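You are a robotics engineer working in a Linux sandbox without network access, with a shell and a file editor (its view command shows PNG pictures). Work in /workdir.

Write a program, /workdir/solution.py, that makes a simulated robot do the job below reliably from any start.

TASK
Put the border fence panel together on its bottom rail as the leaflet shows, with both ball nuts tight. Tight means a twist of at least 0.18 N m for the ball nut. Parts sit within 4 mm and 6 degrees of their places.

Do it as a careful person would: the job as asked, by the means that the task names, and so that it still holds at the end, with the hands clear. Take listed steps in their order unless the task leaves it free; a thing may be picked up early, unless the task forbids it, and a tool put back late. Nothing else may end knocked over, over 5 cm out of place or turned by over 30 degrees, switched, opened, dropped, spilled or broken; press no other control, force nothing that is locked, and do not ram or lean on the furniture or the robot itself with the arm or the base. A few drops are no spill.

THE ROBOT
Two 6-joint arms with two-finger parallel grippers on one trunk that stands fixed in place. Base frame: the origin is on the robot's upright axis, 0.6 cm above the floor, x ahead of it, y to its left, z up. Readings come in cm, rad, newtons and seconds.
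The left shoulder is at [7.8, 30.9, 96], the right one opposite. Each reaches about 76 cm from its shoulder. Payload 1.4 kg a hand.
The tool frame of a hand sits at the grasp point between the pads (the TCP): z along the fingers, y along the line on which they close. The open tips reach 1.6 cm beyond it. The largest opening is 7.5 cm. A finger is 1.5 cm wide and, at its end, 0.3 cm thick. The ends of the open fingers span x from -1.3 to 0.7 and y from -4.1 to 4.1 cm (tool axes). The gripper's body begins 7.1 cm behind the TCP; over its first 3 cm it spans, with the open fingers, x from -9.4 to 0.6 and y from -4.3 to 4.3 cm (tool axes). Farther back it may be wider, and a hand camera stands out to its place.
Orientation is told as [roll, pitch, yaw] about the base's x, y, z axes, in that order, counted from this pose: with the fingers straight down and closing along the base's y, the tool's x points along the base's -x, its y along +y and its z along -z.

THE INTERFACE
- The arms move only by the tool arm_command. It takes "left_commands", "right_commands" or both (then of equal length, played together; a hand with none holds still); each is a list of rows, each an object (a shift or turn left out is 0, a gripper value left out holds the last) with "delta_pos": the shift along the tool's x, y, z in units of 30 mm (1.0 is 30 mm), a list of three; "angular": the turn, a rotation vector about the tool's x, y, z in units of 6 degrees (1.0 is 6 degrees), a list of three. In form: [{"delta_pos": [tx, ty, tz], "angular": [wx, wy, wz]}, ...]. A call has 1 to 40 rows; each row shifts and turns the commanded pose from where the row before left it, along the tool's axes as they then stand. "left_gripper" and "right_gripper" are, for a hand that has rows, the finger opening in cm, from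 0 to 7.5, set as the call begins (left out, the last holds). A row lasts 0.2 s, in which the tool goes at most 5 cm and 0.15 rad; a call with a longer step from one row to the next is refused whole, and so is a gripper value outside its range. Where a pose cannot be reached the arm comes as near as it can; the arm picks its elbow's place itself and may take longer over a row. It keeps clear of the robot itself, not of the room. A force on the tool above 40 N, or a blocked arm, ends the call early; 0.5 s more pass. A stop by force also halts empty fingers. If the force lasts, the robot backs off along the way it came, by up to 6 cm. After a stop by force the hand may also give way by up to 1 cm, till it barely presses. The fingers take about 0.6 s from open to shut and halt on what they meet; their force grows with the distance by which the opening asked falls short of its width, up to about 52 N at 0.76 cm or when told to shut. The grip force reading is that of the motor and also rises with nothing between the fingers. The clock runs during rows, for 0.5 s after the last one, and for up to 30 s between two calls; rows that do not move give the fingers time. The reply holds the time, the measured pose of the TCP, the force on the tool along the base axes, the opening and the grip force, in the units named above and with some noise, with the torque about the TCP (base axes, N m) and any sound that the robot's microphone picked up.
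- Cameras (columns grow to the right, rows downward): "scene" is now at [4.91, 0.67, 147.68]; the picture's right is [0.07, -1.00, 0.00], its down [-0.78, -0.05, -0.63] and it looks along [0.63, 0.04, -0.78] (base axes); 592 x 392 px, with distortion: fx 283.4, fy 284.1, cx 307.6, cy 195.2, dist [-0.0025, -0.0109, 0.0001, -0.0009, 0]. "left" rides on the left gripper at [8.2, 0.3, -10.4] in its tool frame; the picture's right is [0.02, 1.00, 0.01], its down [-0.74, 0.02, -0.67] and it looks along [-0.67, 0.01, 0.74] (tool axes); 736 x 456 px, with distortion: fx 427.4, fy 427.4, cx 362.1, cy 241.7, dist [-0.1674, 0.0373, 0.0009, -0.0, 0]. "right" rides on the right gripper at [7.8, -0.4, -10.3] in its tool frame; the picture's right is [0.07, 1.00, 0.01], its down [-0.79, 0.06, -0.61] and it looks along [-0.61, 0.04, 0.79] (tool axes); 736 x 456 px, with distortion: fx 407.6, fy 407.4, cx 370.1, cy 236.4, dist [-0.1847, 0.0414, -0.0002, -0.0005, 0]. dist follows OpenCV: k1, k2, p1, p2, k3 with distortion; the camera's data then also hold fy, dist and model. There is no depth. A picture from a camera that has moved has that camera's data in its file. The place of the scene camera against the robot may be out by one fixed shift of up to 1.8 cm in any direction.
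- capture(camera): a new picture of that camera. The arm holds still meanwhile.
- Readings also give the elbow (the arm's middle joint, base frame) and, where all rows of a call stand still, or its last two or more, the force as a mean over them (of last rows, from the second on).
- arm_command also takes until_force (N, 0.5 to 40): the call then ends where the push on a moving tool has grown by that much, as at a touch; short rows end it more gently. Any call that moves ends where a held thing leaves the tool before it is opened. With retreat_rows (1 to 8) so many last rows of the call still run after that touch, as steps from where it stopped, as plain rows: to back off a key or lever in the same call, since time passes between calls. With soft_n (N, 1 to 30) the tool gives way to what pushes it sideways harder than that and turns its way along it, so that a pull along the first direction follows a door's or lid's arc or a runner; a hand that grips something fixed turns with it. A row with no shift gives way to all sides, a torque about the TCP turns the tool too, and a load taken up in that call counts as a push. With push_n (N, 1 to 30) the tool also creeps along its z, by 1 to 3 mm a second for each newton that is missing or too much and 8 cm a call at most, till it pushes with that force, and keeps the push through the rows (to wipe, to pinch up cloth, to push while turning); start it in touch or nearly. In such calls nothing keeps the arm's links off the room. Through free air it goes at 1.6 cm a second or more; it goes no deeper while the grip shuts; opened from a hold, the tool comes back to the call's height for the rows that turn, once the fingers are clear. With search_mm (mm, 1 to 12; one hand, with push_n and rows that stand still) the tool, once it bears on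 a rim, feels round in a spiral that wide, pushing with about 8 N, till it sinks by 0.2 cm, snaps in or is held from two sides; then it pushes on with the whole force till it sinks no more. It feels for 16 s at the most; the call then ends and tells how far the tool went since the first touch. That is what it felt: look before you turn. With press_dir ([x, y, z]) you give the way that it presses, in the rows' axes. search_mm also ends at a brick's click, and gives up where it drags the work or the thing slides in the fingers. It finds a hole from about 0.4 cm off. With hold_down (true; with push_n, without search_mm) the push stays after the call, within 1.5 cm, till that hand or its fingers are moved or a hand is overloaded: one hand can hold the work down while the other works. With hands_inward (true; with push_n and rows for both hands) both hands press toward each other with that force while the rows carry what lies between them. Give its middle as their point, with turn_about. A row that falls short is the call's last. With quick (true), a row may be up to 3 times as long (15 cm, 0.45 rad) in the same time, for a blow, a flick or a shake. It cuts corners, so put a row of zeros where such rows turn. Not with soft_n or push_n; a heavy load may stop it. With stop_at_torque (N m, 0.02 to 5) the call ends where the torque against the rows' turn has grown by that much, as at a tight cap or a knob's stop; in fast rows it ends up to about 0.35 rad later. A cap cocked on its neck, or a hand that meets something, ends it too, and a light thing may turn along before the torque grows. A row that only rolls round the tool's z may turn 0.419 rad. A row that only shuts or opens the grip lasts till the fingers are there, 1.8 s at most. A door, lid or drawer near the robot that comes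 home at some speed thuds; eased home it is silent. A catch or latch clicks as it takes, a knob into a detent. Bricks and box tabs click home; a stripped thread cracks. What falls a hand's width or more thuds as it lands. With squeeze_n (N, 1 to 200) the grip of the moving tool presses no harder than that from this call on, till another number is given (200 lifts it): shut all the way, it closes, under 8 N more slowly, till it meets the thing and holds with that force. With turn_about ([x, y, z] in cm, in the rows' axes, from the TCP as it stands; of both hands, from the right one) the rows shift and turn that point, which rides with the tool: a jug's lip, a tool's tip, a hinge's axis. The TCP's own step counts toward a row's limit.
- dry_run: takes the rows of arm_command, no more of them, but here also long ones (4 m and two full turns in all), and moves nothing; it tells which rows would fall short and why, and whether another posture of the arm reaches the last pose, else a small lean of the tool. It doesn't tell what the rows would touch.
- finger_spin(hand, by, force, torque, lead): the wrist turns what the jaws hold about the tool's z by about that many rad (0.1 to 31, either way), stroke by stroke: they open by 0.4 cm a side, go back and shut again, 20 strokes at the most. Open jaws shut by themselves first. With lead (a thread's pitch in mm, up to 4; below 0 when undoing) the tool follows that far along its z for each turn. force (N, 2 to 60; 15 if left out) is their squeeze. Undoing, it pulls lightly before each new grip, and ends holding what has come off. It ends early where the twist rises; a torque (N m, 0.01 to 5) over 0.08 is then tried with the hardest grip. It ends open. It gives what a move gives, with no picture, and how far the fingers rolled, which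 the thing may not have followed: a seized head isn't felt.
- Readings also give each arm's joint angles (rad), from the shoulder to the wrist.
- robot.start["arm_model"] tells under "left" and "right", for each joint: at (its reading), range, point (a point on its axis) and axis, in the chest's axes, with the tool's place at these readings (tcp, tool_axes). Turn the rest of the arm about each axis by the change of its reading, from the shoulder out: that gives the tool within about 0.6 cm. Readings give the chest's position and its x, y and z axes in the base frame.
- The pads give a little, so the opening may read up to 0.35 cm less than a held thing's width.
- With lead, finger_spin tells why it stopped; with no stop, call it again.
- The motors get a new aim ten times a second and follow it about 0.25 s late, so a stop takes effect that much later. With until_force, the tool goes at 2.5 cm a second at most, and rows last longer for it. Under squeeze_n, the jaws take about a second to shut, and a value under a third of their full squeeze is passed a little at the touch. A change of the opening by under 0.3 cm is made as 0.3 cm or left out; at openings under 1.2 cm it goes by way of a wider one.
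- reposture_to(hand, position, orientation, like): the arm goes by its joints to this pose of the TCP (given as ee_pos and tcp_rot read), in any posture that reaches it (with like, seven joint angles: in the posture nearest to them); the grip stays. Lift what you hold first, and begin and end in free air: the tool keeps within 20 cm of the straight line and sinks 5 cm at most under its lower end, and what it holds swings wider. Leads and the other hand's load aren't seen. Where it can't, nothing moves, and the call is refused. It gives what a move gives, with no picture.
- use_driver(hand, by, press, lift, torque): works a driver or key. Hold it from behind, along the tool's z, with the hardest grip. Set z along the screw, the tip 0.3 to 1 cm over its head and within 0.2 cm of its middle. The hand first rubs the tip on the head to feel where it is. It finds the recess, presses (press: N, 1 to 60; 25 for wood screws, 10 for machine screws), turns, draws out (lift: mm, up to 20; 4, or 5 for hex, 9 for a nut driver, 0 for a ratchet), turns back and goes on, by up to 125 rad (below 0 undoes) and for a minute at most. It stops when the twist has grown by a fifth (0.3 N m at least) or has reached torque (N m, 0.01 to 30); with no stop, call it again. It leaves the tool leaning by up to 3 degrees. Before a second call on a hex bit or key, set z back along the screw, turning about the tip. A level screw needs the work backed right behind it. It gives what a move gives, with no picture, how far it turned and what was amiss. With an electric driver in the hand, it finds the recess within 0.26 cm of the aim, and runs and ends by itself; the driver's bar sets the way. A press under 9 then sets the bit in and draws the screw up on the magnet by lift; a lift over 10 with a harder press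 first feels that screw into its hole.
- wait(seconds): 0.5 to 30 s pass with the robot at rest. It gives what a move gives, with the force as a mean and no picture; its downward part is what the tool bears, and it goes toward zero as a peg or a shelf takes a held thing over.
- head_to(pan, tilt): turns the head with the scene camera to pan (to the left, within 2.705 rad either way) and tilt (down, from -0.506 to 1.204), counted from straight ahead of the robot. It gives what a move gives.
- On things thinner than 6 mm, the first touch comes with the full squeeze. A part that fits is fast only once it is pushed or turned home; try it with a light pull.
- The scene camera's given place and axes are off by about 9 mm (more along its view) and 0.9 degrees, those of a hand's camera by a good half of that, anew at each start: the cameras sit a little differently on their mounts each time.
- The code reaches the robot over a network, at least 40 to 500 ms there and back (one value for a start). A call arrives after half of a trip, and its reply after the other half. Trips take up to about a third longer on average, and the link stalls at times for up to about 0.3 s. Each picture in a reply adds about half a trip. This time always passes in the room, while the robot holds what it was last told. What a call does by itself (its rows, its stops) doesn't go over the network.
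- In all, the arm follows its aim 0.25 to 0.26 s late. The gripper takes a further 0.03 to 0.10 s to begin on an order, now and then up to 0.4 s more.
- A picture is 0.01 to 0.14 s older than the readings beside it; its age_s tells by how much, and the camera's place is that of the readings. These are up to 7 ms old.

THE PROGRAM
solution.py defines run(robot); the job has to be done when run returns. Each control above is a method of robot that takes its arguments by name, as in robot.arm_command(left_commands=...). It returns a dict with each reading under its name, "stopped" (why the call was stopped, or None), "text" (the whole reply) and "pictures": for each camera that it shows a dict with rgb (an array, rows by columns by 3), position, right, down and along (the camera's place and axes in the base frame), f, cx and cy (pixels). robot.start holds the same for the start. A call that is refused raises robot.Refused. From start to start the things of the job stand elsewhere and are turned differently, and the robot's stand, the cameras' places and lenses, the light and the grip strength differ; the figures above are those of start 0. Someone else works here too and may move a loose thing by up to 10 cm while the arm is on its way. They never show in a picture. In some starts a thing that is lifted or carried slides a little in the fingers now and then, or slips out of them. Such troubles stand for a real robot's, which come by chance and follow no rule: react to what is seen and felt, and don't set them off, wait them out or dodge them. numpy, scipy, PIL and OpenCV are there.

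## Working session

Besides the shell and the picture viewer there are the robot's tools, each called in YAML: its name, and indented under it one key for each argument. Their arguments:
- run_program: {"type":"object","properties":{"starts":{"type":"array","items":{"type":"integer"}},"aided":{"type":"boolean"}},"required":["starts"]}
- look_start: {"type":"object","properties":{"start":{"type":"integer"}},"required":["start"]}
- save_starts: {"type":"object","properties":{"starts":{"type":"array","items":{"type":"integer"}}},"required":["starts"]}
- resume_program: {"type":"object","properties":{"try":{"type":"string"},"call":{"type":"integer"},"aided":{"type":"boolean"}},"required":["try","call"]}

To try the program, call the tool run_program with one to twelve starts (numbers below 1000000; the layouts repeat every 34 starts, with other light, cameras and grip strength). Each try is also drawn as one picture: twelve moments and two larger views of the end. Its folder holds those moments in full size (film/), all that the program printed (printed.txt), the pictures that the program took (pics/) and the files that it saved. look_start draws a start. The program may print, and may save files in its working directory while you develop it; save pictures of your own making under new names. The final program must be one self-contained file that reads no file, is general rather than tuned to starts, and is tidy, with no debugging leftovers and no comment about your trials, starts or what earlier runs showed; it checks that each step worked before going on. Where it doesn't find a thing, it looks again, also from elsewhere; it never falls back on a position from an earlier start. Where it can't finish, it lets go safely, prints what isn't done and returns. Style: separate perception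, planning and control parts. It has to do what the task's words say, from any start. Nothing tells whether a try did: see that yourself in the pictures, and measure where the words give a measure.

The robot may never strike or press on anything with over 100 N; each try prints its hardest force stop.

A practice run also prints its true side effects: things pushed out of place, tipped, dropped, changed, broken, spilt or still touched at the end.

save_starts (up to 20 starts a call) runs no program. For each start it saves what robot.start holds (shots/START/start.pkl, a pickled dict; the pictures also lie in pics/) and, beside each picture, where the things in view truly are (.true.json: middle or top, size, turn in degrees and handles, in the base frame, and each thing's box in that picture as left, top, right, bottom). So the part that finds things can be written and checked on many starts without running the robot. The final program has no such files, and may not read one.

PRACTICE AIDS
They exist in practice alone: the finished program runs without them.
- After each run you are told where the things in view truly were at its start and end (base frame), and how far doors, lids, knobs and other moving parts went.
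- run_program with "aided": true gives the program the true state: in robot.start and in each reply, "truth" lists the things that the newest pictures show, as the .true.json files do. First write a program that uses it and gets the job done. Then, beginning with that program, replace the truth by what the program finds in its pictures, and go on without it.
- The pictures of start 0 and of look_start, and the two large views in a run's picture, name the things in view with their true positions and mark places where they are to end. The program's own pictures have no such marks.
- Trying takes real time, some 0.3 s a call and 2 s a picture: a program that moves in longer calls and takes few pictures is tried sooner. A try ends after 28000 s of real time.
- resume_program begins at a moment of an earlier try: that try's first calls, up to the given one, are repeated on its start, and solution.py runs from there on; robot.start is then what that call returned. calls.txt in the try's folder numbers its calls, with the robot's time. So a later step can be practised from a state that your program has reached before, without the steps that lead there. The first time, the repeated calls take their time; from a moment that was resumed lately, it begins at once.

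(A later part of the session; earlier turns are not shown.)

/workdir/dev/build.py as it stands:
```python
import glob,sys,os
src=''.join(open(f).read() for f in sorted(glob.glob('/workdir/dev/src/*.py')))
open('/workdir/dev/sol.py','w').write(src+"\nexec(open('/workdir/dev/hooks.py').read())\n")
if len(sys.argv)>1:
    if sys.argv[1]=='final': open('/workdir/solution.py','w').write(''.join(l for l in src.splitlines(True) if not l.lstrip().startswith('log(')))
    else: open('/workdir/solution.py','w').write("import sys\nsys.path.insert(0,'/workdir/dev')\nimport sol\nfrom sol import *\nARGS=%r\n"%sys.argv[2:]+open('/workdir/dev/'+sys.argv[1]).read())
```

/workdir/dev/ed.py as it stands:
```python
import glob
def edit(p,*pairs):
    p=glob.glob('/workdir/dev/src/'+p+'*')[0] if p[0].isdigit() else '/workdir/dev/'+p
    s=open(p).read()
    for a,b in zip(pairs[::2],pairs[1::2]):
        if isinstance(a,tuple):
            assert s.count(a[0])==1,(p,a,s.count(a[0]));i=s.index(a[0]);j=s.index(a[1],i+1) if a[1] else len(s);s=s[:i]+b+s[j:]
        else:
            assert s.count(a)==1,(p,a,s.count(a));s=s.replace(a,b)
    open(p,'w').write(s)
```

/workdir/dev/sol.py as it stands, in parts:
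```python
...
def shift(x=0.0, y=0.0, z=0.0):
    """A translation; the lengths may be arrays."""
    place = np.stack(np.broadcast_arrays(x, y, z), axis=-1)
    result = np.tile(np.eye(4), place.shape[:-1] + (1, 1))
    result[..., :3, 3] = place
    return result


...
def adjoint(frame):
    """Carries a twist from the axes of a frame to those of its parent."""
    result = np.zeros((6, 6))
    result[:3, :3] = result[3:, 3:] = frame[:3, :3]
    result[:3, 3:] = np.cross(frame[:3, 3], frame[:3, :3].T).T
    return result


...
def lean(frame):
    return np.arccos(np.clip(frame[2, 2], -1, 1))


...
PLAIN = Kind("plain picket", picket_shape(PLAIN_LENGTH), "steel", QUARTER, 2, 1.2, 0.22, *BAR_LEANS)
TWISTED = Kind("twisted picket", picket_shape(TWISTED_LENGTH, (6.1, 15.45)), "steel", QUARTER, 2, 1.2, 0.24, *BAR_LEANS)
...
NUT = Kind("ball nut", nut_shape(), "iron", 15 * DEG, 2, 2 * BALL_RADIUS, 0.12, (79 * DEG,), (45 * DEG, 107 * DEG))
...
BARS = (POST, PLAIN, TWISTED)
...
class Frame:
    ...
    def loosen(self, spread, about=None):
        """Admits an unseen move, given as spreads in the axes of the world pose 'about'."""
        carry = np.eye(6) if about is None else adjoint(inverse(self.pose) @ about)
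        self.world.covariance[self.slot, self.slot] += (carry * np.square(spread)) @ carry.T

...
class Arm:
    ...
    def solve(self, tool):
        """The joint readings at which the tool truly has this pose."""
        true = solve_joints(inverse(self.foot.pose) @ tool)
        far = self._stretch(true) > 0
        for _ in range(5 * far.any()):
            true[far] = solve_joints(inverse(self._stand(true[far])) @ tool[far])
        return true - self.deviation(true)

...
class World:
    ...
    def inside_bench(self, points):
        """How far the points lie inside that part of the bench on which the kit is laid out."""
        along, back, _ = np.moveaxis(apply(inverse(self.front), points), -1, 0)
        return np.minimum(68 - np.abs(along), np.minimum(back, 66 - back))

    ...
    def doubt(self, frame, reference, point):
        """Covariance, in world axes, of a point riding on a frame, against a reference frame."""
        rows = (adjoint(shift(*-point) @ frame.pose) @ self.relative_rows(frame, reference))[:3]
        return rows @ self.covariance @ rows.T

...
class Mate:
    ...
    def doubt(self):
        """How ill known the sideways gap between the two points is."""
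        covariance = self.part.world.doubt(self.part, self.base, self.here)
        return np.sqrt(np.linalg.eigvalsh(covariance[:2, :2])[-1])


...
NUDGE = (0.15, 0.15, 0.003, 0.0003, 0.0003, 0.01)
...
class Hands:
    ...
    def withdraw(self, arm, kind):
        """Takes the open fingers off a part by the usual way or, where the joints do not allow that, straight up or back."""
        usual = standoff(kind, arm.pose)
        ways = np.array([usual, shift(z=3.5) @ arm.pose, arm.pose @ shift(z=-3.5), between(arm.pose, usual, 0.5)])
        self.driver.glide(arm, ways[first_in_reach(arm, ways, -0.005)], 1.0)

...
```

```bash
cd /workdir; grep -n "MOVE\|SETBACK\|PUT\|depth\|doubt\|lift" runs/069_start453/log.txt | head -70 | cut -c1-200; sed -n 225,295p runs/069_start453/log.txt | cut -c1-260
```

```text
24:[62 184] MOVE picket shoe left [39.53 25.5  74.76] cost 0.0 hold [-0.   -0.61  1.84] tilt 28 open 4.2 -8.4
29:[70 204]    lift 3.5 [-0.13  0.01  3.3 ] [ 0.8  0.3 -3.5]
32:[72 205] MOVE picket shoe left [39.47 25.53 78.12] cost 0.0 hold [ 0.01 -0.49  1.84] tilt 28 open 3.7 -8.4
35:[87 224] PUT picket shoe (-8.4, np.float64(0.5)) true [-8.64 -0.06  4.48] yaw -1 tilt 0 | believed [-8.55 -0.05  4.54] yaw -1.0 lean 0.5
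38:[88 224] MOVE picket shoe left [47.08 39.91 74.79] cost 0.2 hold [ 0.   -0.93  1.65] tilt 46 open 4.2 -2.8
43:[98 247]    lift 3.5 [-0.2  -0.04  3.21] [-1.   0.2 -2.7]
46:[100 248] MOVE picket shoe left [46.88 39.92 78.  ] cost 0.0 hold [ 0.02 -0.93  1.54] tilt 46 open 3.7 -2.8
50:[113 274] PUT picket shoe (-2.8, np.float64(0.4)) true [-2.88 -0.06  4.48] yaw 1 tilt 0 | believed [-2.89 -0.09  4.46] yaw 0.6 lean 0.1
53:[114 274] MOVE picket shoe left [52.49 20.71 74.76] cost 2.5 hold [ 0.93 -0.    1.65] tilt 46 open 4.2 2.8
58:[125 291]    lift 3.5 [-0.05  0.06  3.29] [-1.1  0.2 -3.5]
61:[127 292] MOVE picket shoe left [52.49 20.76 78.08] cost 0.0 hold [0.93 0.01 1.61] tilt 46 open 3.7 2.8
65:[146 323] PUT picket shoe (2.8, np.float64(0.29)) true [2.67 0.06 4.48] yaw 2 tilt 0 | believed [ 2.72 -0.05  4.47] yaw 1.1 lean 0.2
76:[160 388] MOVE end post left [48.29 33.43 82.49] cost 1.0 hold [-0.   -0.19 12.54] tilt 28 open 3.5 [39.   64.   73.11]
81:[168 434]    lift 1.8 [0.03 0.04 1.87] [-2.2 -0.9 -4. ]
82:[169 436]    lift 7.4 [ 0.   -0.01  7.38] [ 0.6 -0.5 -3. ]
85:[171 437] MOVE end post left [48.26 33.42 89.89] cost 1.0 hold [-0.   -0.08 12.53] tilt 28 open 3.0 [42.   60.   73.11]
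88:[181 452] PUT end post None true [-64.64 -11.57   9.07] yaw 37 tilt 0 | believed [-64.84 -11.13   9.03] yaw 36.9 lean 0.1
91:[182 452] MOVE twisted picket left [57.25 32.71 84.07] cost 9.5 hold [-0.   -1.11 15.9 ] tilt 82 open 2.0 [32.66 41.07 73.87]
96:[190 496]    lift 1.8 [ 0.04 -0.04  1.67] [-0.8  0.8 -5.4]
97:[191 498]    lift 7.4 [ 0.03 -0.04  7.37] [-1.9 -0.5 -5.1]
100:[193 499] MOVE twisted picket left [57.32 32.54 91.51] cost 8.9 hold [-0.   -1.15 15.97] tilt 82 open 2.3 [32.54 25.94 73.87]
103:[202 516] PUT twisted picket None true [-39.31 -20.97   0.75] yaw -3 tilt 90 | believed [-39.61 -20.68   0.63] yaw -3.7 lean 89.2
106:[203 516] MOVE plain picket left [54.47 36.73 83.1 ] cost 9.6 hold [-0.   -1.09 14.05] tilt 44 open 2.0 [56.12 45.47 73.68]
111:[211 559]    lift 1.8 [0.07 0.04 1.76] [ 0.  -1.2 -3.1]
112:[212 562]    lift 7.4 [0.04 0.06 7.36] [-3.5 -2.5 -4.3]
115:[214 562] MOVE plain picket left [54.54 36.82 90.46] cost 8.9 hold [ 0.   -1.06 14.04] tilt 44 open 2.2 [55.98 46.64 73.68]
118:[224 580] PUT plain picket None true [-48.97  -6.08   0.64] yaw 6 tilt 90 | believed [-49.09  -5.53   0.48] yaw 9.9 lean 90.5
121:[225 580] MOVE SHOVE picket shoe left [77.93 32.2  73.93] cost 18.0 hold [-0.06  2.2   2.68] tilt 59 open 1.3 [69.97 36.39 73.14]
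128:[240 623] MOVE picket shoe left [69.54 36.8  73.93] cost 3.3 hold [ 0.25 -0.81  1.84] tilt 46 open 4.4 8.4
133:[250 646]    lift 3.5 [-0.05  0.15  3.21] [ 7.2  1.9 -3.4]
136:[252 647] MOVE picket shoe left [69.64 37.12 77.17] cost 0.1 hold [ 0.04 -0.93  1.85] tilt 46 open 3.7 8.4
140:[269 675] PUT picket shoe (8.4, np.float64(0.11)) true [8.43 0.07 4.48] yaw 1 tilt 0 | believed [ 8.4  -0.03  4.47] yaw 0.9 lean 0.3
143:[270 675] MOVE plain picket left [57.59 21.88 83.24] cost 0.1 hold [ 0.   -0.22 15.78] tilt 34 open 2.7 -8.4
148:[282 697]    lift 1.8 [-0.03  0.01  1.81] [-0.9  0.  -3.2]
149:[283 700]    lift 7.4 [ 0.04 -0.03  7.62] [-6.9  1.8 -4. ]
152:[285 701] MOVE plain picket left [57.61 21.72 90.84] cost 0.0 hold [-0.   -0.05 15.99] tilt 35 open 2.3 -8.4
157:[299 724]    depth [ 0.   -0.05 -0.72] [  3.59  17.58   5.33  -3.67 -11.56  10.33]
159:[304 730]    depth [ 0.01 -0.12 -0.74] [ -1.05  17.22   5.74  -3.08 -10.22  12.45]
160:[310 737] PUT plain picket (-8.4, np.float64(0.19)) true [-8.43 -0.07 10.99] yaw 1 tilt 0 | believed [-8.42 -0.08 11.01] yaw -0.5 lean 0.5
163:[311 737] MOVE plain picket left [47.26 45.28 73.58] cost 0.8 hold [ 0.   -1.37  9.89] tilt 87 open 2.7 8.4
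168:[319 759]    lift 1.8 [-0.17  0.    1.84] [-1.5 -1.6 -3.1]
169:[320 762]    lift 7.4 [ 0.   -0.01  7.38] [-4.4 -1.1 -4.1]
172:[322 762] MOVE plain picket left [47.25 45.26 81.02] cost 1.5 hold [-0.01 -1.31  9.62] tilt 89 open 2.3 [35.89 46.61 73.68]
175:[331 776] PUT plain picket None true [-49.96  -7.88   0.64] yaw -20 tilt 90 | believed [-50.08  -7.85   0.25] yaw -4.8 lean 91.7
178:[332 776] MOVE plain picket left [45.12 46.16 73.39] cost 0.6 hold [ 0.   -1.62  9.97] tilt 84 open 2.7 8.4
183:[346 798]    lift 1.8 [ 0.06 -0.13  1.79] [-1.4 -0.7 -3.4]
184:[347 800]    lift 7.4 [0.05 0.02 7.31] [-1.9 -0.8 -3.7]
187:[349 801] MOVE plain picket left [45.56 46.23 81.12] cost 0.4 hold [-0.   -1.32 10.34] tilt 82 open 2.3 8.4
192:[363 834]    depth [-0.03  0.16 -0.65] [ 2.6  19.99  7.49 -9.82 -9.85  1.08]
194:[366 838]    depth [-0.16 -0.2  -0.6 ] [ -0.2   21.2   -9.91 -13.14  -7.04  -2.56]
198:[378 856] SETBACK the plain picket is not where it was put
215:[420 1088] MOVE twisted picket left [54.89 27.21 84.03] cost 0.0 hold [ 0.26  0.   16.04] tilt 40 open 2.7 -2.8
220:[429 1123]    lift 1.8 [-0.01  0.03  1.93] [-1.2  0.6 -5.1]
221:[430 1126]    lift 7.4 [-0.1   0.04  7.43] [-0.8  0.2 -5.2]
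224:[432 1126] MOVE twisted picket left [54.77 27.21 91.48] cost 0.0 hold [ 0.32  0.   15.94] tilt 41 open 2.3 -2.8
228:[442 1200]    depth [-0.01 -0.11 -0.66] [ -0.76  13.89  14.64 -12.04  -9.38  -5.  ]
230:[444 1203]    depth [ 0.03  0.04 -0.72] [  2.58  19.25   2.68  -3.34 -12.98   9.48]
231:[450 1210] PUT twisted picket (-2.8, np.float64(0.24)) true [-2.88 -0.06 11.95] yaw 1 tilt 0 | believed [-2.79 -0.03 11.9 ] yaw -0.7 lean 0.4
247:[490 1504] MOVE plain picket right [53.44 -3.07 78.94] cost 1.9 hold [ 0.4   0.   17.08] tilt 85 open 2.7 8.4
251:[497 1519] SETBACK the plain picket is not to be seen where it was
254:[498 1519] MOVE plain picket right [53.25 -3.14 79.09] cost 1.0 hold [ 0.39  0.   17.13] tilt 78 open 2.7 8.4
261:[511 1538] SETBACK the plain picket is not in the fingers
272:[541 1719] MOVE plain picket right [51.81  2.87 78.63] cost 2.5 hold [ 0.39 -0.   13.21] tilt 76 open 2.7 8.4
277:[554 1744]    lift 1.8 [-0.01 -0.04  1.42] [ 6.9  3.2 -5. ]
278:[555 1747]    lift 5.0 [ 0.04 -0.08  4.81] [-2.9 -1.5 -4.3]
281:[557 1748] MOVE plain picket right [51.87  2.87 83.62] cost 0.1 hold [ 0.65  0.01 13.17] tilt 77 open 2.3 8.4
283:[563 1763] SETBACK a fitted part has left its place
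286:[564 1768] MOVE plain picket right [53.24 -8.94 91.97] cost 15.0 hold [ 0.63  0.01 12.97] tilt 76 open 2.3 [ 33.   -63.    73.11]
290:[580 1798] SETBACK the plain picket is not where it was put
306:[620 2065] MOVE picket shoe right [ 33.07 -64.49  74.45] cost 1.8 hold [-0.47  0.    0.87] tilt 56 open 4.2 [34.36 -3.58 74.03]
[435 1158] pic 106 left d0.04/0.14 !bo:0.89/2 tw:0.86/0 pu:1.00/0 pl:0.84/1
[438 1172] pic 107 right d0.02/0.15 bo:0.97/1 sh:0.56/0 tw:0.88/4 !sh:0.55/1 pl:0.76/2 !sh:0.45/0 !sh:0.17/0 !pl:0.52/7 pl:0.97/2
[441 1198]    settle 3 0.79 [ 0.39 -0.31 -3.26] -> [-0.07 -0.    0.1 ] F [ 0.3 -1.4 -1.3]
[442 1200]    depth [-0.01 -0.11 -0.66] [ -0.76  13.89  14.64 -12.04  -9.38  -5.  ]
[443 1201]    settle 1 0.64 [ 0.08  0.03 -0.35] -> [ 0.01 -0.01 -0.16] F [ 1.5 -0.5 -0.1]
[444 1203]    depth [ 0.03  0.04 -0.72] [  2.58  19.25   2.68  -3.34 -12.98   9.48]
[450 1210] PUT twisted picket (-2.8, np.float64(0.24)) true [-2.88 -0.06 11.95] yaw 1 tilt 0 | believed [-2.79 -0.03 11.9 ] yaw -0.7 lean 0.4
[450 1210] pic 108 left d0.06/0.25 !bo:0.89/2 tw:0.89/8 pu:0.99/3 pl:0.91/1 fi:0.74/2
[450 1210] CHECKPOINT  real 2302s
[451 1210] pic 109 scene  !bo:0.88/2 !ba:0.80/0 !bo:0.87/0 !pu:0.68/1 !po:0.90/1 !tw:0.73/0 !po:0.91/0 !fi:0.78/0 !fi:0.86/0 !fi:0.91/0 !nu:0.95/0 !nu:0.93/0 !fi:0.34/0
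[454 1237] pic 110 scene  !bo:0.84/2 !ba:0.88/1 !bo:0.94/0 !pu:0.70/2 !po:0.87/1 !tw:0.76/0 !po:0.92/1 !fi:0.77/0 !fi:0.84/0 !fi:0.90/0 !nu:0.94/0 !nu:0.93/0 !fi:0.88/0 !pl:0.61/8
[457 1243] pic 111 left d0.01/0.37 ba:0.75/4 po:0.92/4
[460 1253] pic 112 left d0.05/0.25 bo:0.77/0 tw:0.89/2 !sh:0.70/5 pl:0.94/1 pl:0.88/4
[463 1285] pic 113 right d0.02/0.19 bo:0.99/0 pu:0.98/2 fi:0.95/1 fi:0.99/1 nu:0.98/0 !sh:0.23/1 fi:0.95/4 pl:0.84/1
[466 1320] pic 114 left d0.05/0.13 bo:0.92/2 ba:0.78/7 po:0.97/4 tw:0.90/3 !sh:0.53/2 sh:0.69/1 !sh:0.12/1 !pl:0.22/2 pl:0.83/1
[469 1345] pic 115 right d0.05/0.17 bo:0.78/7 tw:0.88/8 pl:0.96/0 !sh:0.36/1 !sh:0.33/13 !pl:0.38/7
[472 1368] pic 116 left d0.06/0.15 bo:0.91/2 tw:0.94/0 sh:0.80/15 pl:0.95/0 !sh:0.37/0 !sh:0.47/0 pl:0.85/8
[475 1402] pic 117 right d0.03/0.14 bo:0.90/1 pu:0.85/13 tw:0.85/2 !sh:0.39/3 pl:0.86/0 !sh:0.47/2 fi:0.96/0 !sh:0.19/0
[478 1428] pic 118 right d0.04/0.13 bo:0.89/3 pu:0.96/2 tw:0.81/1 !sh:0.27/2 pl:0.88/0 !sh:0.42/1 nu:1.00/0 !sh:0.23/3
[481 1445] pic 119 left d0.04/0.12 bo:0.93/1 ba:0.75/3 po:0.93/0 pl:0.99/1
[484 1456] pic 120 left d0.02/0.11 bo:0.80/1 ba:0.84/14 po:0.97/7 tw:0.83/9 !sh:0.29/1 !sh:0.59/2 pl:0.97/1 !sh:0.44/1 !sh:0.14/1
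[487 1470] pic 121 right d0.03/0.15 bo:0.95/2 tw:0.95/1 !sh:0.50/1 pl:0.97/1 !sh:0.34/3 !sh:0.25/1 pl:0.91/2
[490 1504] MOVE plain picket right [53.44 -3.07 78.94] cost 1.9 hold [ 0.4   0.   17.08] tilt 85 open 2.7 8.4
[490 1504] pic 122 left d0.03/0.11 bo:0.74/2 ba:0.85/10 po:0.93/7 !tw:0.66/2 tw:0.75/4 !sh:0.63/23 pl:0.93/2 !sh:0.34/0 pl:0.82/27
[493 1512] pic 123 right d0.04/0.13 bo:0.93/3 !pl:0.54/3 pu:0.94/3 sh:0.85/2 fi:0.97/1 nu:0.98/0 !sh:0.21/9
[494 1512] pic 124 right d0.01/0.04 bo:0.94/2 !pl:0.53/3 pu:0.92/3 sh:0.83/3 fi:0.98/1 nu:0.99/1 !sh:0.21/8
[497 1519] SETBACK the plain picket is not to be seen where it was
[497 1519] pic 125 right d0.02/0.13 bo:0.85/0 pl:0.64/3 pu:0.97/1 tw:0.91/1 !sh:0.35/0 pl:0.88/0 sh:0.93/1 fi:0.99/1 nu:1.00/0 !sh:0.15/0
[497 1519] CHECKPOINT  real 2731s
[498 1519] MOVE plain picket right [53.25 -3.14 79.09] cost 1.0 hold [ 0.39  0.   17.13] tilt 78 open 2.7 8.4
[498 1519] pic 126 scene  !bo:0.86/2 !ba:0.83/1 !bo:0.92/0 !pu:0.73/5 !tw:0.76/0 !fi:0.77/0 !fi:0.85/0 !fi:0.90/0 !nu:0.94/0 !nu:0.92/0 !pl:0.86/1
[501 1525] pic 127 right d0.07/0.14 bo:0.97/2 pl:0.72/12 pu:0.90/5 sh:0.87/5 nu:0.97/3 !sh:0.23/14
[504 1529] pic 128 right d0.03/0.14 bo:0.92/1 pl:0.95/7 pu:0.95/5 sh:0.90/2 nu:0.99/3 !sh:0.13/1
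[506 1531]    settle 0 0.85 [0.02 0.2  0.05] -> [0.02 0.2  0.05] F [ 1.4 -0.2  0.3]
[506 1531] pic 129 right d0.02/0.11 bo:0.86/1 pl:0.90/1 pu:0.96/4 tw:0.77/1 sh:0.89/1 nu:1.00/2 !sh:0.18/0
[509 1536]    settle 2 0.78 [-0.13  0.22 -0.35] -> [ 0.02  0.03 -0.05] F [5.4 1.5 0.4]
[511 1538] SETBACK the plain picket is not in the fingers
[513 1541] CHECKPOINT  real 2758s
[514 1541] pic 130 scene  !bo:0.82/2 !ba:0.86/1 !bo:0.87/4 !pu:0.70/2 !tw:0.76/0 !fi:0.85/0 !fi:0.90/0 !nu:0.92/0 !tw:0.76/6
[517 1566] pic 131 scene  !bo:0.84/1 !ba:0.87/1 !bo:0.94/2 !pu:0.71/2 !po:0.89/1 !tw:0.75/0 !po:0.92/0 !fi:0.77/0 !fi:0.85/0 !fi:0.89/0 !nu:0.95/0 !nu:0.90/0 !pl:0.97/8 !fi:0.87/0
[520 1575] pic 132 left d0.04/0.13 bo:0.93/1 ba:0.85/1 po:0.90/1 pl:0.93/4
[523 1588] pic 133 right d0.07/0.14 bo:0.97/4 pu:0.88/6 tw:0.91/2 pl:0.95/0 !sh:0.45/0 fi:0.93/1 !sh:0.21/1
[526 1616] pic 134 right d0.03/0.13 pu:0.96/1 fi:1.00/1 fi:0.89/1 nu:0.99/0 fi:0.98/1
[529 1631] pic 135 right d0.03/0.13 fi:0.94/0 nu:1.00/0 fi:0.76/5
[532 1648] pic 136 left d0.02/0.10 bo:1.00/0 ba:0.85/18 po:0.94/2
[535 1659] pic 137 right d0.02/0.15 bo:0.95/1 tw:0.80/1 !sh:0.43/0 !sh:0.26/0 !sh:0.28/3 pl:0.95/10
[538 1693] pic 138 left d0.05/0.12 bo:0.91/1 ba:0.90/2 po:0.97/4 tw:0.84/0 !sh:0.27/0 !sh:0.63/1 pl:0.82/5 !sh:0.37/1 !sh:0.22/1 pl:0.72/3
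[541 1719] MOVE plain picket right [51.81  2.87 78.63] cost 2.5 hold [ 0.39 -0.   13.21] tilt 76 open 2.7 8.4
[541 1719] pic 139 left d0.04/0.11 bo:0.96/0 pu:0.99/3 po:0.82/7 tw:0.92/1 pl:0.97/0 !sh:0.66/0 fi:0.94/1 !sh:0.22/0 pl:0.77/6
[545 1733] pic 140 right d0.06/0.14 bo:0.78/1 pl:0.91/2 pu:0.87/4 tw:0.82/7 sh:0.83/1 !pl:0.64/0 !sh:0.63/0 nu:0.97/3 !sh:0.18/1
[546 1735]    settle 1 0.57 [-0.17  0.18  0.02] -> [-0.1  -0.03  0.02] F [1.4 0.4 1. ]
[551 1741]    settle 4 1.69 [-0.16  0.07 -0.16] -> [-0.14  0.02 -0.16] F [-9.9 -4.7  0.2]
[554 1744]    lift 1.8 [-0.01 -0.04  1.42] [ 6.9  3.2 -5. ]
[555 1747]    lift 5.0 [ 0.04 -0.08  4.81] [-2.9 -1.5 -4.3]
[557 1748] pic 141 right d0.18/0.14 bo:0.90/1 pl:0.97/0 pu:0.87/4 !tw:0.45/6 sh:0.92/7 pl:0.95/26 nu:0.93/1
[557 1748] CHECKPOINT  real 3038s
[557 1748] MOVE plain picket right [51.87  2.87 83.62] cost 0.1 hold [ 0.65  0.01 13.17] tilt 77 open 2.3 8.4
[560 1756] pic 142 right d0.01/0.16 !bo:0.85/3 pl:0.88/1 tw:0.85/4
[563 1763] SETBACK a fitted part has left its place
[563 1763] pic 143 left d0.04/0.13 bo:0.94/0 pl:0.80/2 tw:0.80/3 !sh:0.41/2 pl:0.86/1 sh:0.82/4
[564 1768] CHECKPOINT  real 3074s
[564 1768] MOVE plain picket right [53.24 -8.94 91.97] cost 15.0 hold [ 0.63  0.01 12.97] tilt 76 open 2.3 [ 33.   -63.    73.11]
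[567 1775] pic 144 right d0.00/0.17 pl:0.87/14
[571 1782]    settle 3 1.06 [ 0.06 -0.26  0.48] -> [ 0.04 -0.1   0.25] F [ 1.8  0.  -4.9]
[577 1789] pic 145 right d0.00/0.18 !pl:0.23/6
[580 1798] SETBACK the plain picket is not where it was put
[580 1798] pic 146 right d0.00/0.14 
[580 1798] CHECKPOINT  real 3121s
[581 1798] pic 147 scene  !bo:0.90/1 !ba:0.90/1 !bo:0.94/12 !pu:0.70/4 !po:0.87/1 !tw:0.72/1 !po:0.86/0 !fi:0.76/0 !fi:0.82/0 !fi:0.91/0 !nu:0.95/0 !nu:0.92/0 !fi:0.89/0 !pl:0.97/3 !sh:0.86/1 !nu:0.75/0
[584 1819] pic 148 scene  !bo:0.89/1 !ba:0.86/1 !bo:0.95/3 !pu:0.70/2 !po:0.87/1 !tw:0.67/0 !po:0.92/0 !fi:0.79/0 !fi:0.82/0 !fi:0.87/0 !nu:0.95/0 !nu:0.91/0 !fi:0.86/0 !pl:0.91/1 !sh:0.77/1 !nu:0.68/0
[587 1828] pic 149 left d0.01/0.11 bo:0.98/1 po:0.95/4
```

```bash
cd /workdir/dev; sed -n 300,395p src/52_moves.py; ls ../runs/069_start453/*.pkl | head -40; cat e7.py
```

```text
            if len(usable):
                grasps.append((arm, Holds(holds.poses[usable], costs[usable], holds.opening)))
        return grasps

    def best_move(self, grasps, targets):
        best = None
        for arm, holds in sorted(grasps, key=lambda grasp: grasp[1].drawbacks[0]):
            if not best or holds.drawbacks[0] < best.cost:
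                costs = self.costs(arm, targets, holds)
                target, hold = np.unravel_index(costs.argmin(), costs.shape)
                best = cheapest([best, Move(self.part, arm, holds.poses[hold], holds.opening, targets[target], costs.min())])
        return best

    def rough_costs(self, grasps, targets):
        return np.min([np.full(len(targets), np.inf)] + [self.costs(arm, targets, holds, True).min(axis=1)
                                                         for arm, holds in grasps], axis=0)

    def stopovers(self, leaning):
        """Flat, free places where the part can be let go with this lean, and how cramped each is."""
        world, kind, random = self.world, self.kind, np.random.default_rng()
        is_long = kind is TOP_RAIL or kind in (PLAIN, TWISTED) and leaning > 1
        count, margin = (1000, 1.0) if is_long else (400 if kind is SHOE and leaning > 1 else 150, 2.5)
        spots, room, free = bench_grid(world, 1.0), Room(world, None, [self.part], partner=False), np.zeros((200, 200))
        along, back, _ = apply(inverse(world.rail.pose), spots).T
        free[tuple(spots[:, :2].T.astype(int))] = np.min([
            room.box_distances(spots + UP)[~room.is_flat].min(axis=0), np.abs(world.inside_boards(spots)) + 0.5,
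            world.inside_bench(spots), world.off_chocks(spots), np.maximum(np.abs(along) - 18, -back - 4)], axis=0)
        is_near = np.hypot(spots[:, 0] - 6, np.abs(spots[:, 1]) - 30) < 58
        spots = random.choice(spots[is_near & (free[tuple(spots[:, :2].T.astype(int))] > 1.5)], 25 * count)
        places = shift(*spots.T) @ turn(Z, random.uniform(-np.pi, np.pi, len(spots))) @ kind.resting(leaning, world.size)
        spins = random.normal(spin(self.part.pose), 0.4 / (np.sin(lean(self.part.pose)) + 0.01), len(spots))
        places = places @ turn(Z, spins - wrap(spins, kind.period))
        spheres = cargo_spheres(kind, world.size, np.eye(4))
        cells = np.round(places[:, :2, :3] @ spheres[:, :3].T + places[:, :2, 3:]).astype(int)
        gaps = (free[cells[:, 0], cells[:, 1]] - spheres[:, 3]).min(axis=1)
        if kind in BARS:
            gaps = np.minimum(gaps, np.abs(apply(inverse(world.rail.pose), spots)[:, 0]) - 22)
        chosen = np.flatnonzero(gaps > np.clip(gaps.max() - 1, 0.5, margin))[:count]
        headroom = room.box_distances(spots[chosen] + 12 * UP).min(axis=0)
        cramped = 0.5 * np.maximum(11 - headroom, 0)
        for other in world.parts:
            if kind in BARS and other.is_loose and other is not self.part:
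                cramped += 0.5 * np.maximum(14 + 12 * (other.kind is SHOE) - norm((spots[chosen] - other.centre)[:, :2]), 0)
        return [Station(place, 3.0) for place in places[chosen]], cramped

    def leanings(self):
        """How the part may be let go: upright, lying again, propped as it is or, if a shoe, so that it tips upright."""
        now, lying = lean(self.part.pose), list(self.kind.leans)
        if self.kind is SHOE:
            return [0] + [TIPS_UPRIGHT / 2, TIPS_UPRIGHT, *lying[int(now > 100 * DEG):]] * bool(now > TIPS_UPRIGHT)
        if self.kind in (PLAIN, TWISTED):
            return lying + [0]
        is_propped = self.kind in (NUT, FINIAL) and now > 0.7 and abs(now - lying[0]) > 0.1
        return [0] + lying * bool(self.part.is_held or now > 0.5) + [now] * bool(is_propped)

    def onward_grasps(self, place, targets):
        """The grasps that take the part on from a pose like this: to a target or, if a shoe lies, nearer to upright."""
        holds = possible_holds(self.world, self.kind, place)[0]
        if self.kind is not SHOE or lean(place) < TIPS_UPRIGHT:
            return self.grasps_at(targets, [holds])
        nearer = SHOE.resting(SHOE.leans[1] if lean(place) > 3 else TIPS_UPRIGHT, self.world.size)
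        usable = lowest_bulge(nearer @ holds.poses) > 2.3
        holds = Holds(holds.poses[usable], holds.drawbacks[usable] + 2 * lean(place) ** 2 / np.pi, holds.opening)
        return [(arm, holds) for arm in self.rooms if usable.any()]

    def by_stopover(self, targets):
        """The first of two moves that bring the part to one of the targets, with the cost of both.
        A picket that stands free may topple, so it is laid flat if that can be done."""
        moves, kind, size, is_picket = [], self.kind, self.world.size, self.kind in (PLAIN, TWISTED)
        if is_picket and not self.part.is_held and lean(self.part.pose) < 0.5:
            self.grasps += self.grasps_at([Station(self.part.pose, lift_of(kind))], laying_holds(self.world, kind))
        for leaning in self.leanings():
            stopovers, cramped = self.stopovers(leaning)
            if not stopovers or moves and cheapest(moves).cost < 2:
                continue
            rests = [Station(kind.settled(each.pose @ turn(Z, -spin(each.pose)), size), each.rise) for each in stopovers]
            onward, dead_end = self.onward_grasps(rests[0].pose, targets), 15 * bool(targets) + 5 * leaning
            rough = cramped + self.rough_costs(self.grasps, stopovers) + self.rough_costs(onward, rests).clip(max=dead_end)
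            for rank, index in enumerate(np.argsort(rough)[:min(np.isfinite(rough).sum(), 40)]):
                move = self.best_move(self.grasps, [stopovers[index]])
                if move:
                    second = self.best_move(onward, [rests[index]])
                    tipping = 14 if is_picket and not leaning else abs(leaning - lean(rests[0].pose))
                    move.cost += 1 + tipping + 0.3 * cramped[index] + (min(second.cost, dead_end) if second else dead_end)
                    moves.append(move)
                if moves and cheapest(moves).cost < 1 + 0.3 * rank:
                    break
        return cheapest(moves)

    def slides(self, way):
        """Stations to which the part can slide this way, touching nothing and crossing no board's edge."""
        world, room = self.world, Room(self.world, None, [self.part], partner=False)
        steps = np.outer(np.arange(19), way)
        points = np.r_[self.part.centre[:2], world.support(self.part.centre) + 1.3] + steps
        to_edges = world.inside_boards(points) * np.sign(world.inside_boards(points[0]))
        to_things = room.box_distances(points)[~room.is_flat].min(axis=0)
../runs/069_start453/ck_100.pkl
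../runs/069_start453/ck_1015.pkl
../runs/069_start453/ck_1030.pkl
../runs/069_start453/ck_1034.pkl
../runs/069_start453/ck_1044.pkl
../runs/069_start453/ck_1098.pkl
../runs/069_start453/ck_1107.pkl
../runs/069_start453/ck_1117.pkl
../runs/069_start453/ck_1126.pkl
../runs/069_start453/ck_113.pkl
../runs/069_start453/ck_1140.pkl
../runs/069_start453/ck_1155.pkl
../runs/069_start453/ck_1210.pkl
../runs/069_start453/ck_1230.pkl
../runs/069_start453/ck_127.pkl
../runs/069_start453/ck_1284.pkl
../runs/069_start453/ck_1339.pkl
../runs/069_start453/ck_1379.pkl
../runs/069_start453/ck_1385.pkl
../runs/069_start453/ck_146.pkl
../runs/069_start453/ck_153.pkl
../runs/069_start453/ck_159.pkl
../runs/069_start453/ck_171.pkl
../runs/069_start453/ck_181.pkl
../runs/069_start453/ck_193.pkl
../runs/069_start453/ck_202.pkl
../runs/069_start453/ck_214.pkl
../runs/069_start453/ck_224.pkl
../runs/069_start453/ck_239.pkl
../runs/069_start453/ck_252.pkl
../runs/069_start453/ck_269.pkl
../runs/069_start453/ck_285.pkl
../runs/069_start453/ck_310.pkl
../runs/069_start453/ck_322.pkl
../runs/069_start453/ck_331.pkl
../runs/069_start453/ck_349.pkl
../runs/069_start453/ck_378.pkl
../runs/069_start453/ck_432.pkl
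../runs/069_start453/ck_450.pkl
../runs/069_start453/ck_497.pkl
import traceback
def run(robot):
    robot=Spy(robot);stop=dict(a.split(':') for a in ARGS[0].split(',')).get(str(start_no()),'none') if ':' in ARGS[0] else ARGS[0];most=int(ARGS[1])
    if len(ARGS)>2:
        j=restore('/workdir/runs/'+[a for a in ARGS[2].split(',') if 'start%d/'%start_no() in a][0]);H.world=j.world
        for k,v in dict(part=None,bound_for=(),idle_steps=0).items(): j.__dict__.setdefault(k,v)
        if len(ARGS)>3: exec(ARGS[3],dict(globals(),j=j,w=j.world))
    else:
        j=Job(robot);H.world=j.world
        if not any(j.attempt(j.prepare) for _ in range(3)): return
        H.world=j.world;checkpoint(j,'prepared')
        if start_no()%34<22: log('AUDIT',audit(j.world,saved_truth(start_no()%34)))
    w=j.world;setbacks=0
    try:
      for _ in range(MOST_STEPS):
        if open_seats(w) and stop in open_seats(w)[0].kind.name or setbacks>=most: break
        r=j.attempt(j.step);setbacks+=r is None
        if r is False: break
        checkpoint(j,'')
      checkpoint(j,'end')
      j.stand_clear()
      if stop=='none': j.report()
    except Exception: log(traceback.format_exc())
    flush_overlay()
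```

```bash
cd /workdir/dev; cat > /tmp/ed1.py <<'EOF'
from ed import edit
edit('30', '''    def swap_ends(self):
''', '''    def lie_flat(self):
        """Its height and its lean are beyond doubt."""
        level, change = adjoint(shift(*-self.centre) @ self.pose), np.eye(len(self.world.covariance))
        change[self.slot, self.slot] = np.linalg.solve(level, np.diag([1, 1, 0, 0, 0, 1]) @ level)
        self.world.covariance = change @ self.world.covariance @ change.T
        self.loosen([0.2, 0.2, 0.03, 0.003, 0.003, 0.05], shift(*self.centre))

    def swap_ends(self):
''')
edit('70', '''        if part.seat:
            self.world.rail.loosen(NUDGE)
        self.withdraw(arm, part.kind)
''', '''        if part.seat:
            self.world.rail.loosen(NUDGE)
        elif part.kind in BARS and lean(part.pose) > 1:
            part.lie_flat()
        self.withdraw(arm, part.kind)
''', '''        is_watched, (entry, play) = part.kind not in BARS, (0.1, 0.45) if part.kind is NUT else (0.4, 0.9)
''', '''        is_watched = part.kind not in BARS or lean(part.haunts[0]) > 1
        entry, play = (0.1, 0.45) if part.kind is NUT else (0.4, 0.9)
''')
edit('52', '''        cramped = 0.5 * np.maximum(11 - headroom, 0)
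''', '''        cramped = 0.5 * np.maximum(11 - headroom, 0)
        if kind in (PLAIN, TWISTED) and not is_long:
            cramped += np.maximum(14 - world.inside_bench(spots[chosen]), 0)
''')
EOF
PYTHONPATH=. python3 /tmp/ed1.py; python3 build.py e7.py post 3 069_start453/ck_310.pkl; grep -n "haunts" src/*.py
```

```text
src/30_belief.py:68:    The haunts of a held part are the poses that it came from and is bound for.
src/30_belief.py:74:        self.kind, self.shape, self.seat, self.setbacks, self.haunts = kind, kind.shape, None, 0, []
src/30_belief.py:429:        part.haunts, part.seat = [part.pose], None
src/30_belief.py:454:        """The part is no longer where it was; it is to be looked for near there, and at its haunts on the panel."""
src/30_belief.py:456:        places = part.haunts if part.is_held else [part.pose]
src/70_skills.py:221:        is_watched = part.kind not in BARS or lean(part.haunts[0]) > 1
src/70_skills.py:331:        part.haunts.append(station.pose)
```

resume_program:
  try: "069_start453"
  call: 310
  aided: true

```text
start 453: the program ran to its end; ended at 1370 s after 281 calls; force stops 0; side effects: none; picture: runs/070_start453/film.png
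truly, at the start (base frame, cm): bottom rail middle [53.3, -0.6, 74.8], turned -89.0 degrees; picket shoe middle [52.3, 20.7, 74.8], turned -146.0 degrees; plain picket middle [54.2, 36.8, 83.1], turned 115.0 degrees; bud finial middle [54.5, -49.3, 76.8], turned 9.0 degrees; picket shoe middle [39.4, 25.4, 74.8], turned 52.0 degrees; twisted picket middle [56.9, 32.8, 84.0], turned -174.0 degrees; bud finial middle [31.3, -32.9, 75.9], turned 24.0 degrees; picket shoe middle [46.8, 39.9, 74.8], turned 39.0 degrees; twisted picket middle [54.7, 27.2, 84.0], turned 110.0 degrees; bud finial middle [47.9, -38.1, 76.8], turned 55.0 degrees; picket shoe middle [77.7, 32.3, 73.9], turned -47.0 degrees; plain picket middle [57.4, 21.9, 83.1], turned -94.0 degrees; bud finial middle [56.7, -20.9, 75.9], turned 119.0 degrees; end post middle [48.0, 33.4, 82.4], turned 93.0 degrees; end post middle [48.3, 25.9, 82.4], turned -178.0 degrees; punched top rail middle [50.6, -28.2, 75.5], turned 177.0 degrees
truly, at the end (base frame, cm): bottom rail middle [53.3, -0.6, 74.8], turned -89.0 degrees; picket shoe middle [53.4, -3.2, 77.3], turned -178.0 degrees; plain picket middle [53.5, -8.4, 83.4], turned -179.0 degrees; bud finial middle [54.5, -49.3, 76.8], turned 9.0 degrees; picket shoe middle [53.1, 7.3, 77.3], turned 92.0 degrees; twisted picket middle [53.4, -3.2, 84.3], turned -178.0 degrees; bud finial middle [31.3, -32.9, 75.9], turned 24.0 degrees; picket shoe middle [53.3, 2.1, 77.3], turned 92.0 degrees; twisted picket middle [53.2, 2.1, 84.3], turned 92.0 degrees; bud finial middle [47.9, -38.1, 76.8], turned 55.0 degrees; picket shoe middle [53.5, -8.4, 77.3], turned -179.0 degrees; plain picket middle [53.1, 7.3, 83.4], turned -88.0 degrees; bud finial middle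 [56.7, -20.9, 75.9], turned 119.0 degrees; end post middle [41.4, 59.8, 81.6], turned 128.0 degrees; end post middle [48.3, 25.9, 82.4], turned -178.0 degrees; punched top rail middle [50.6, -28.2, 75.5], turned 177.0 degrees
Setback: the plain picket is not where it was put.
Setback: a fitted part has left its place.
```

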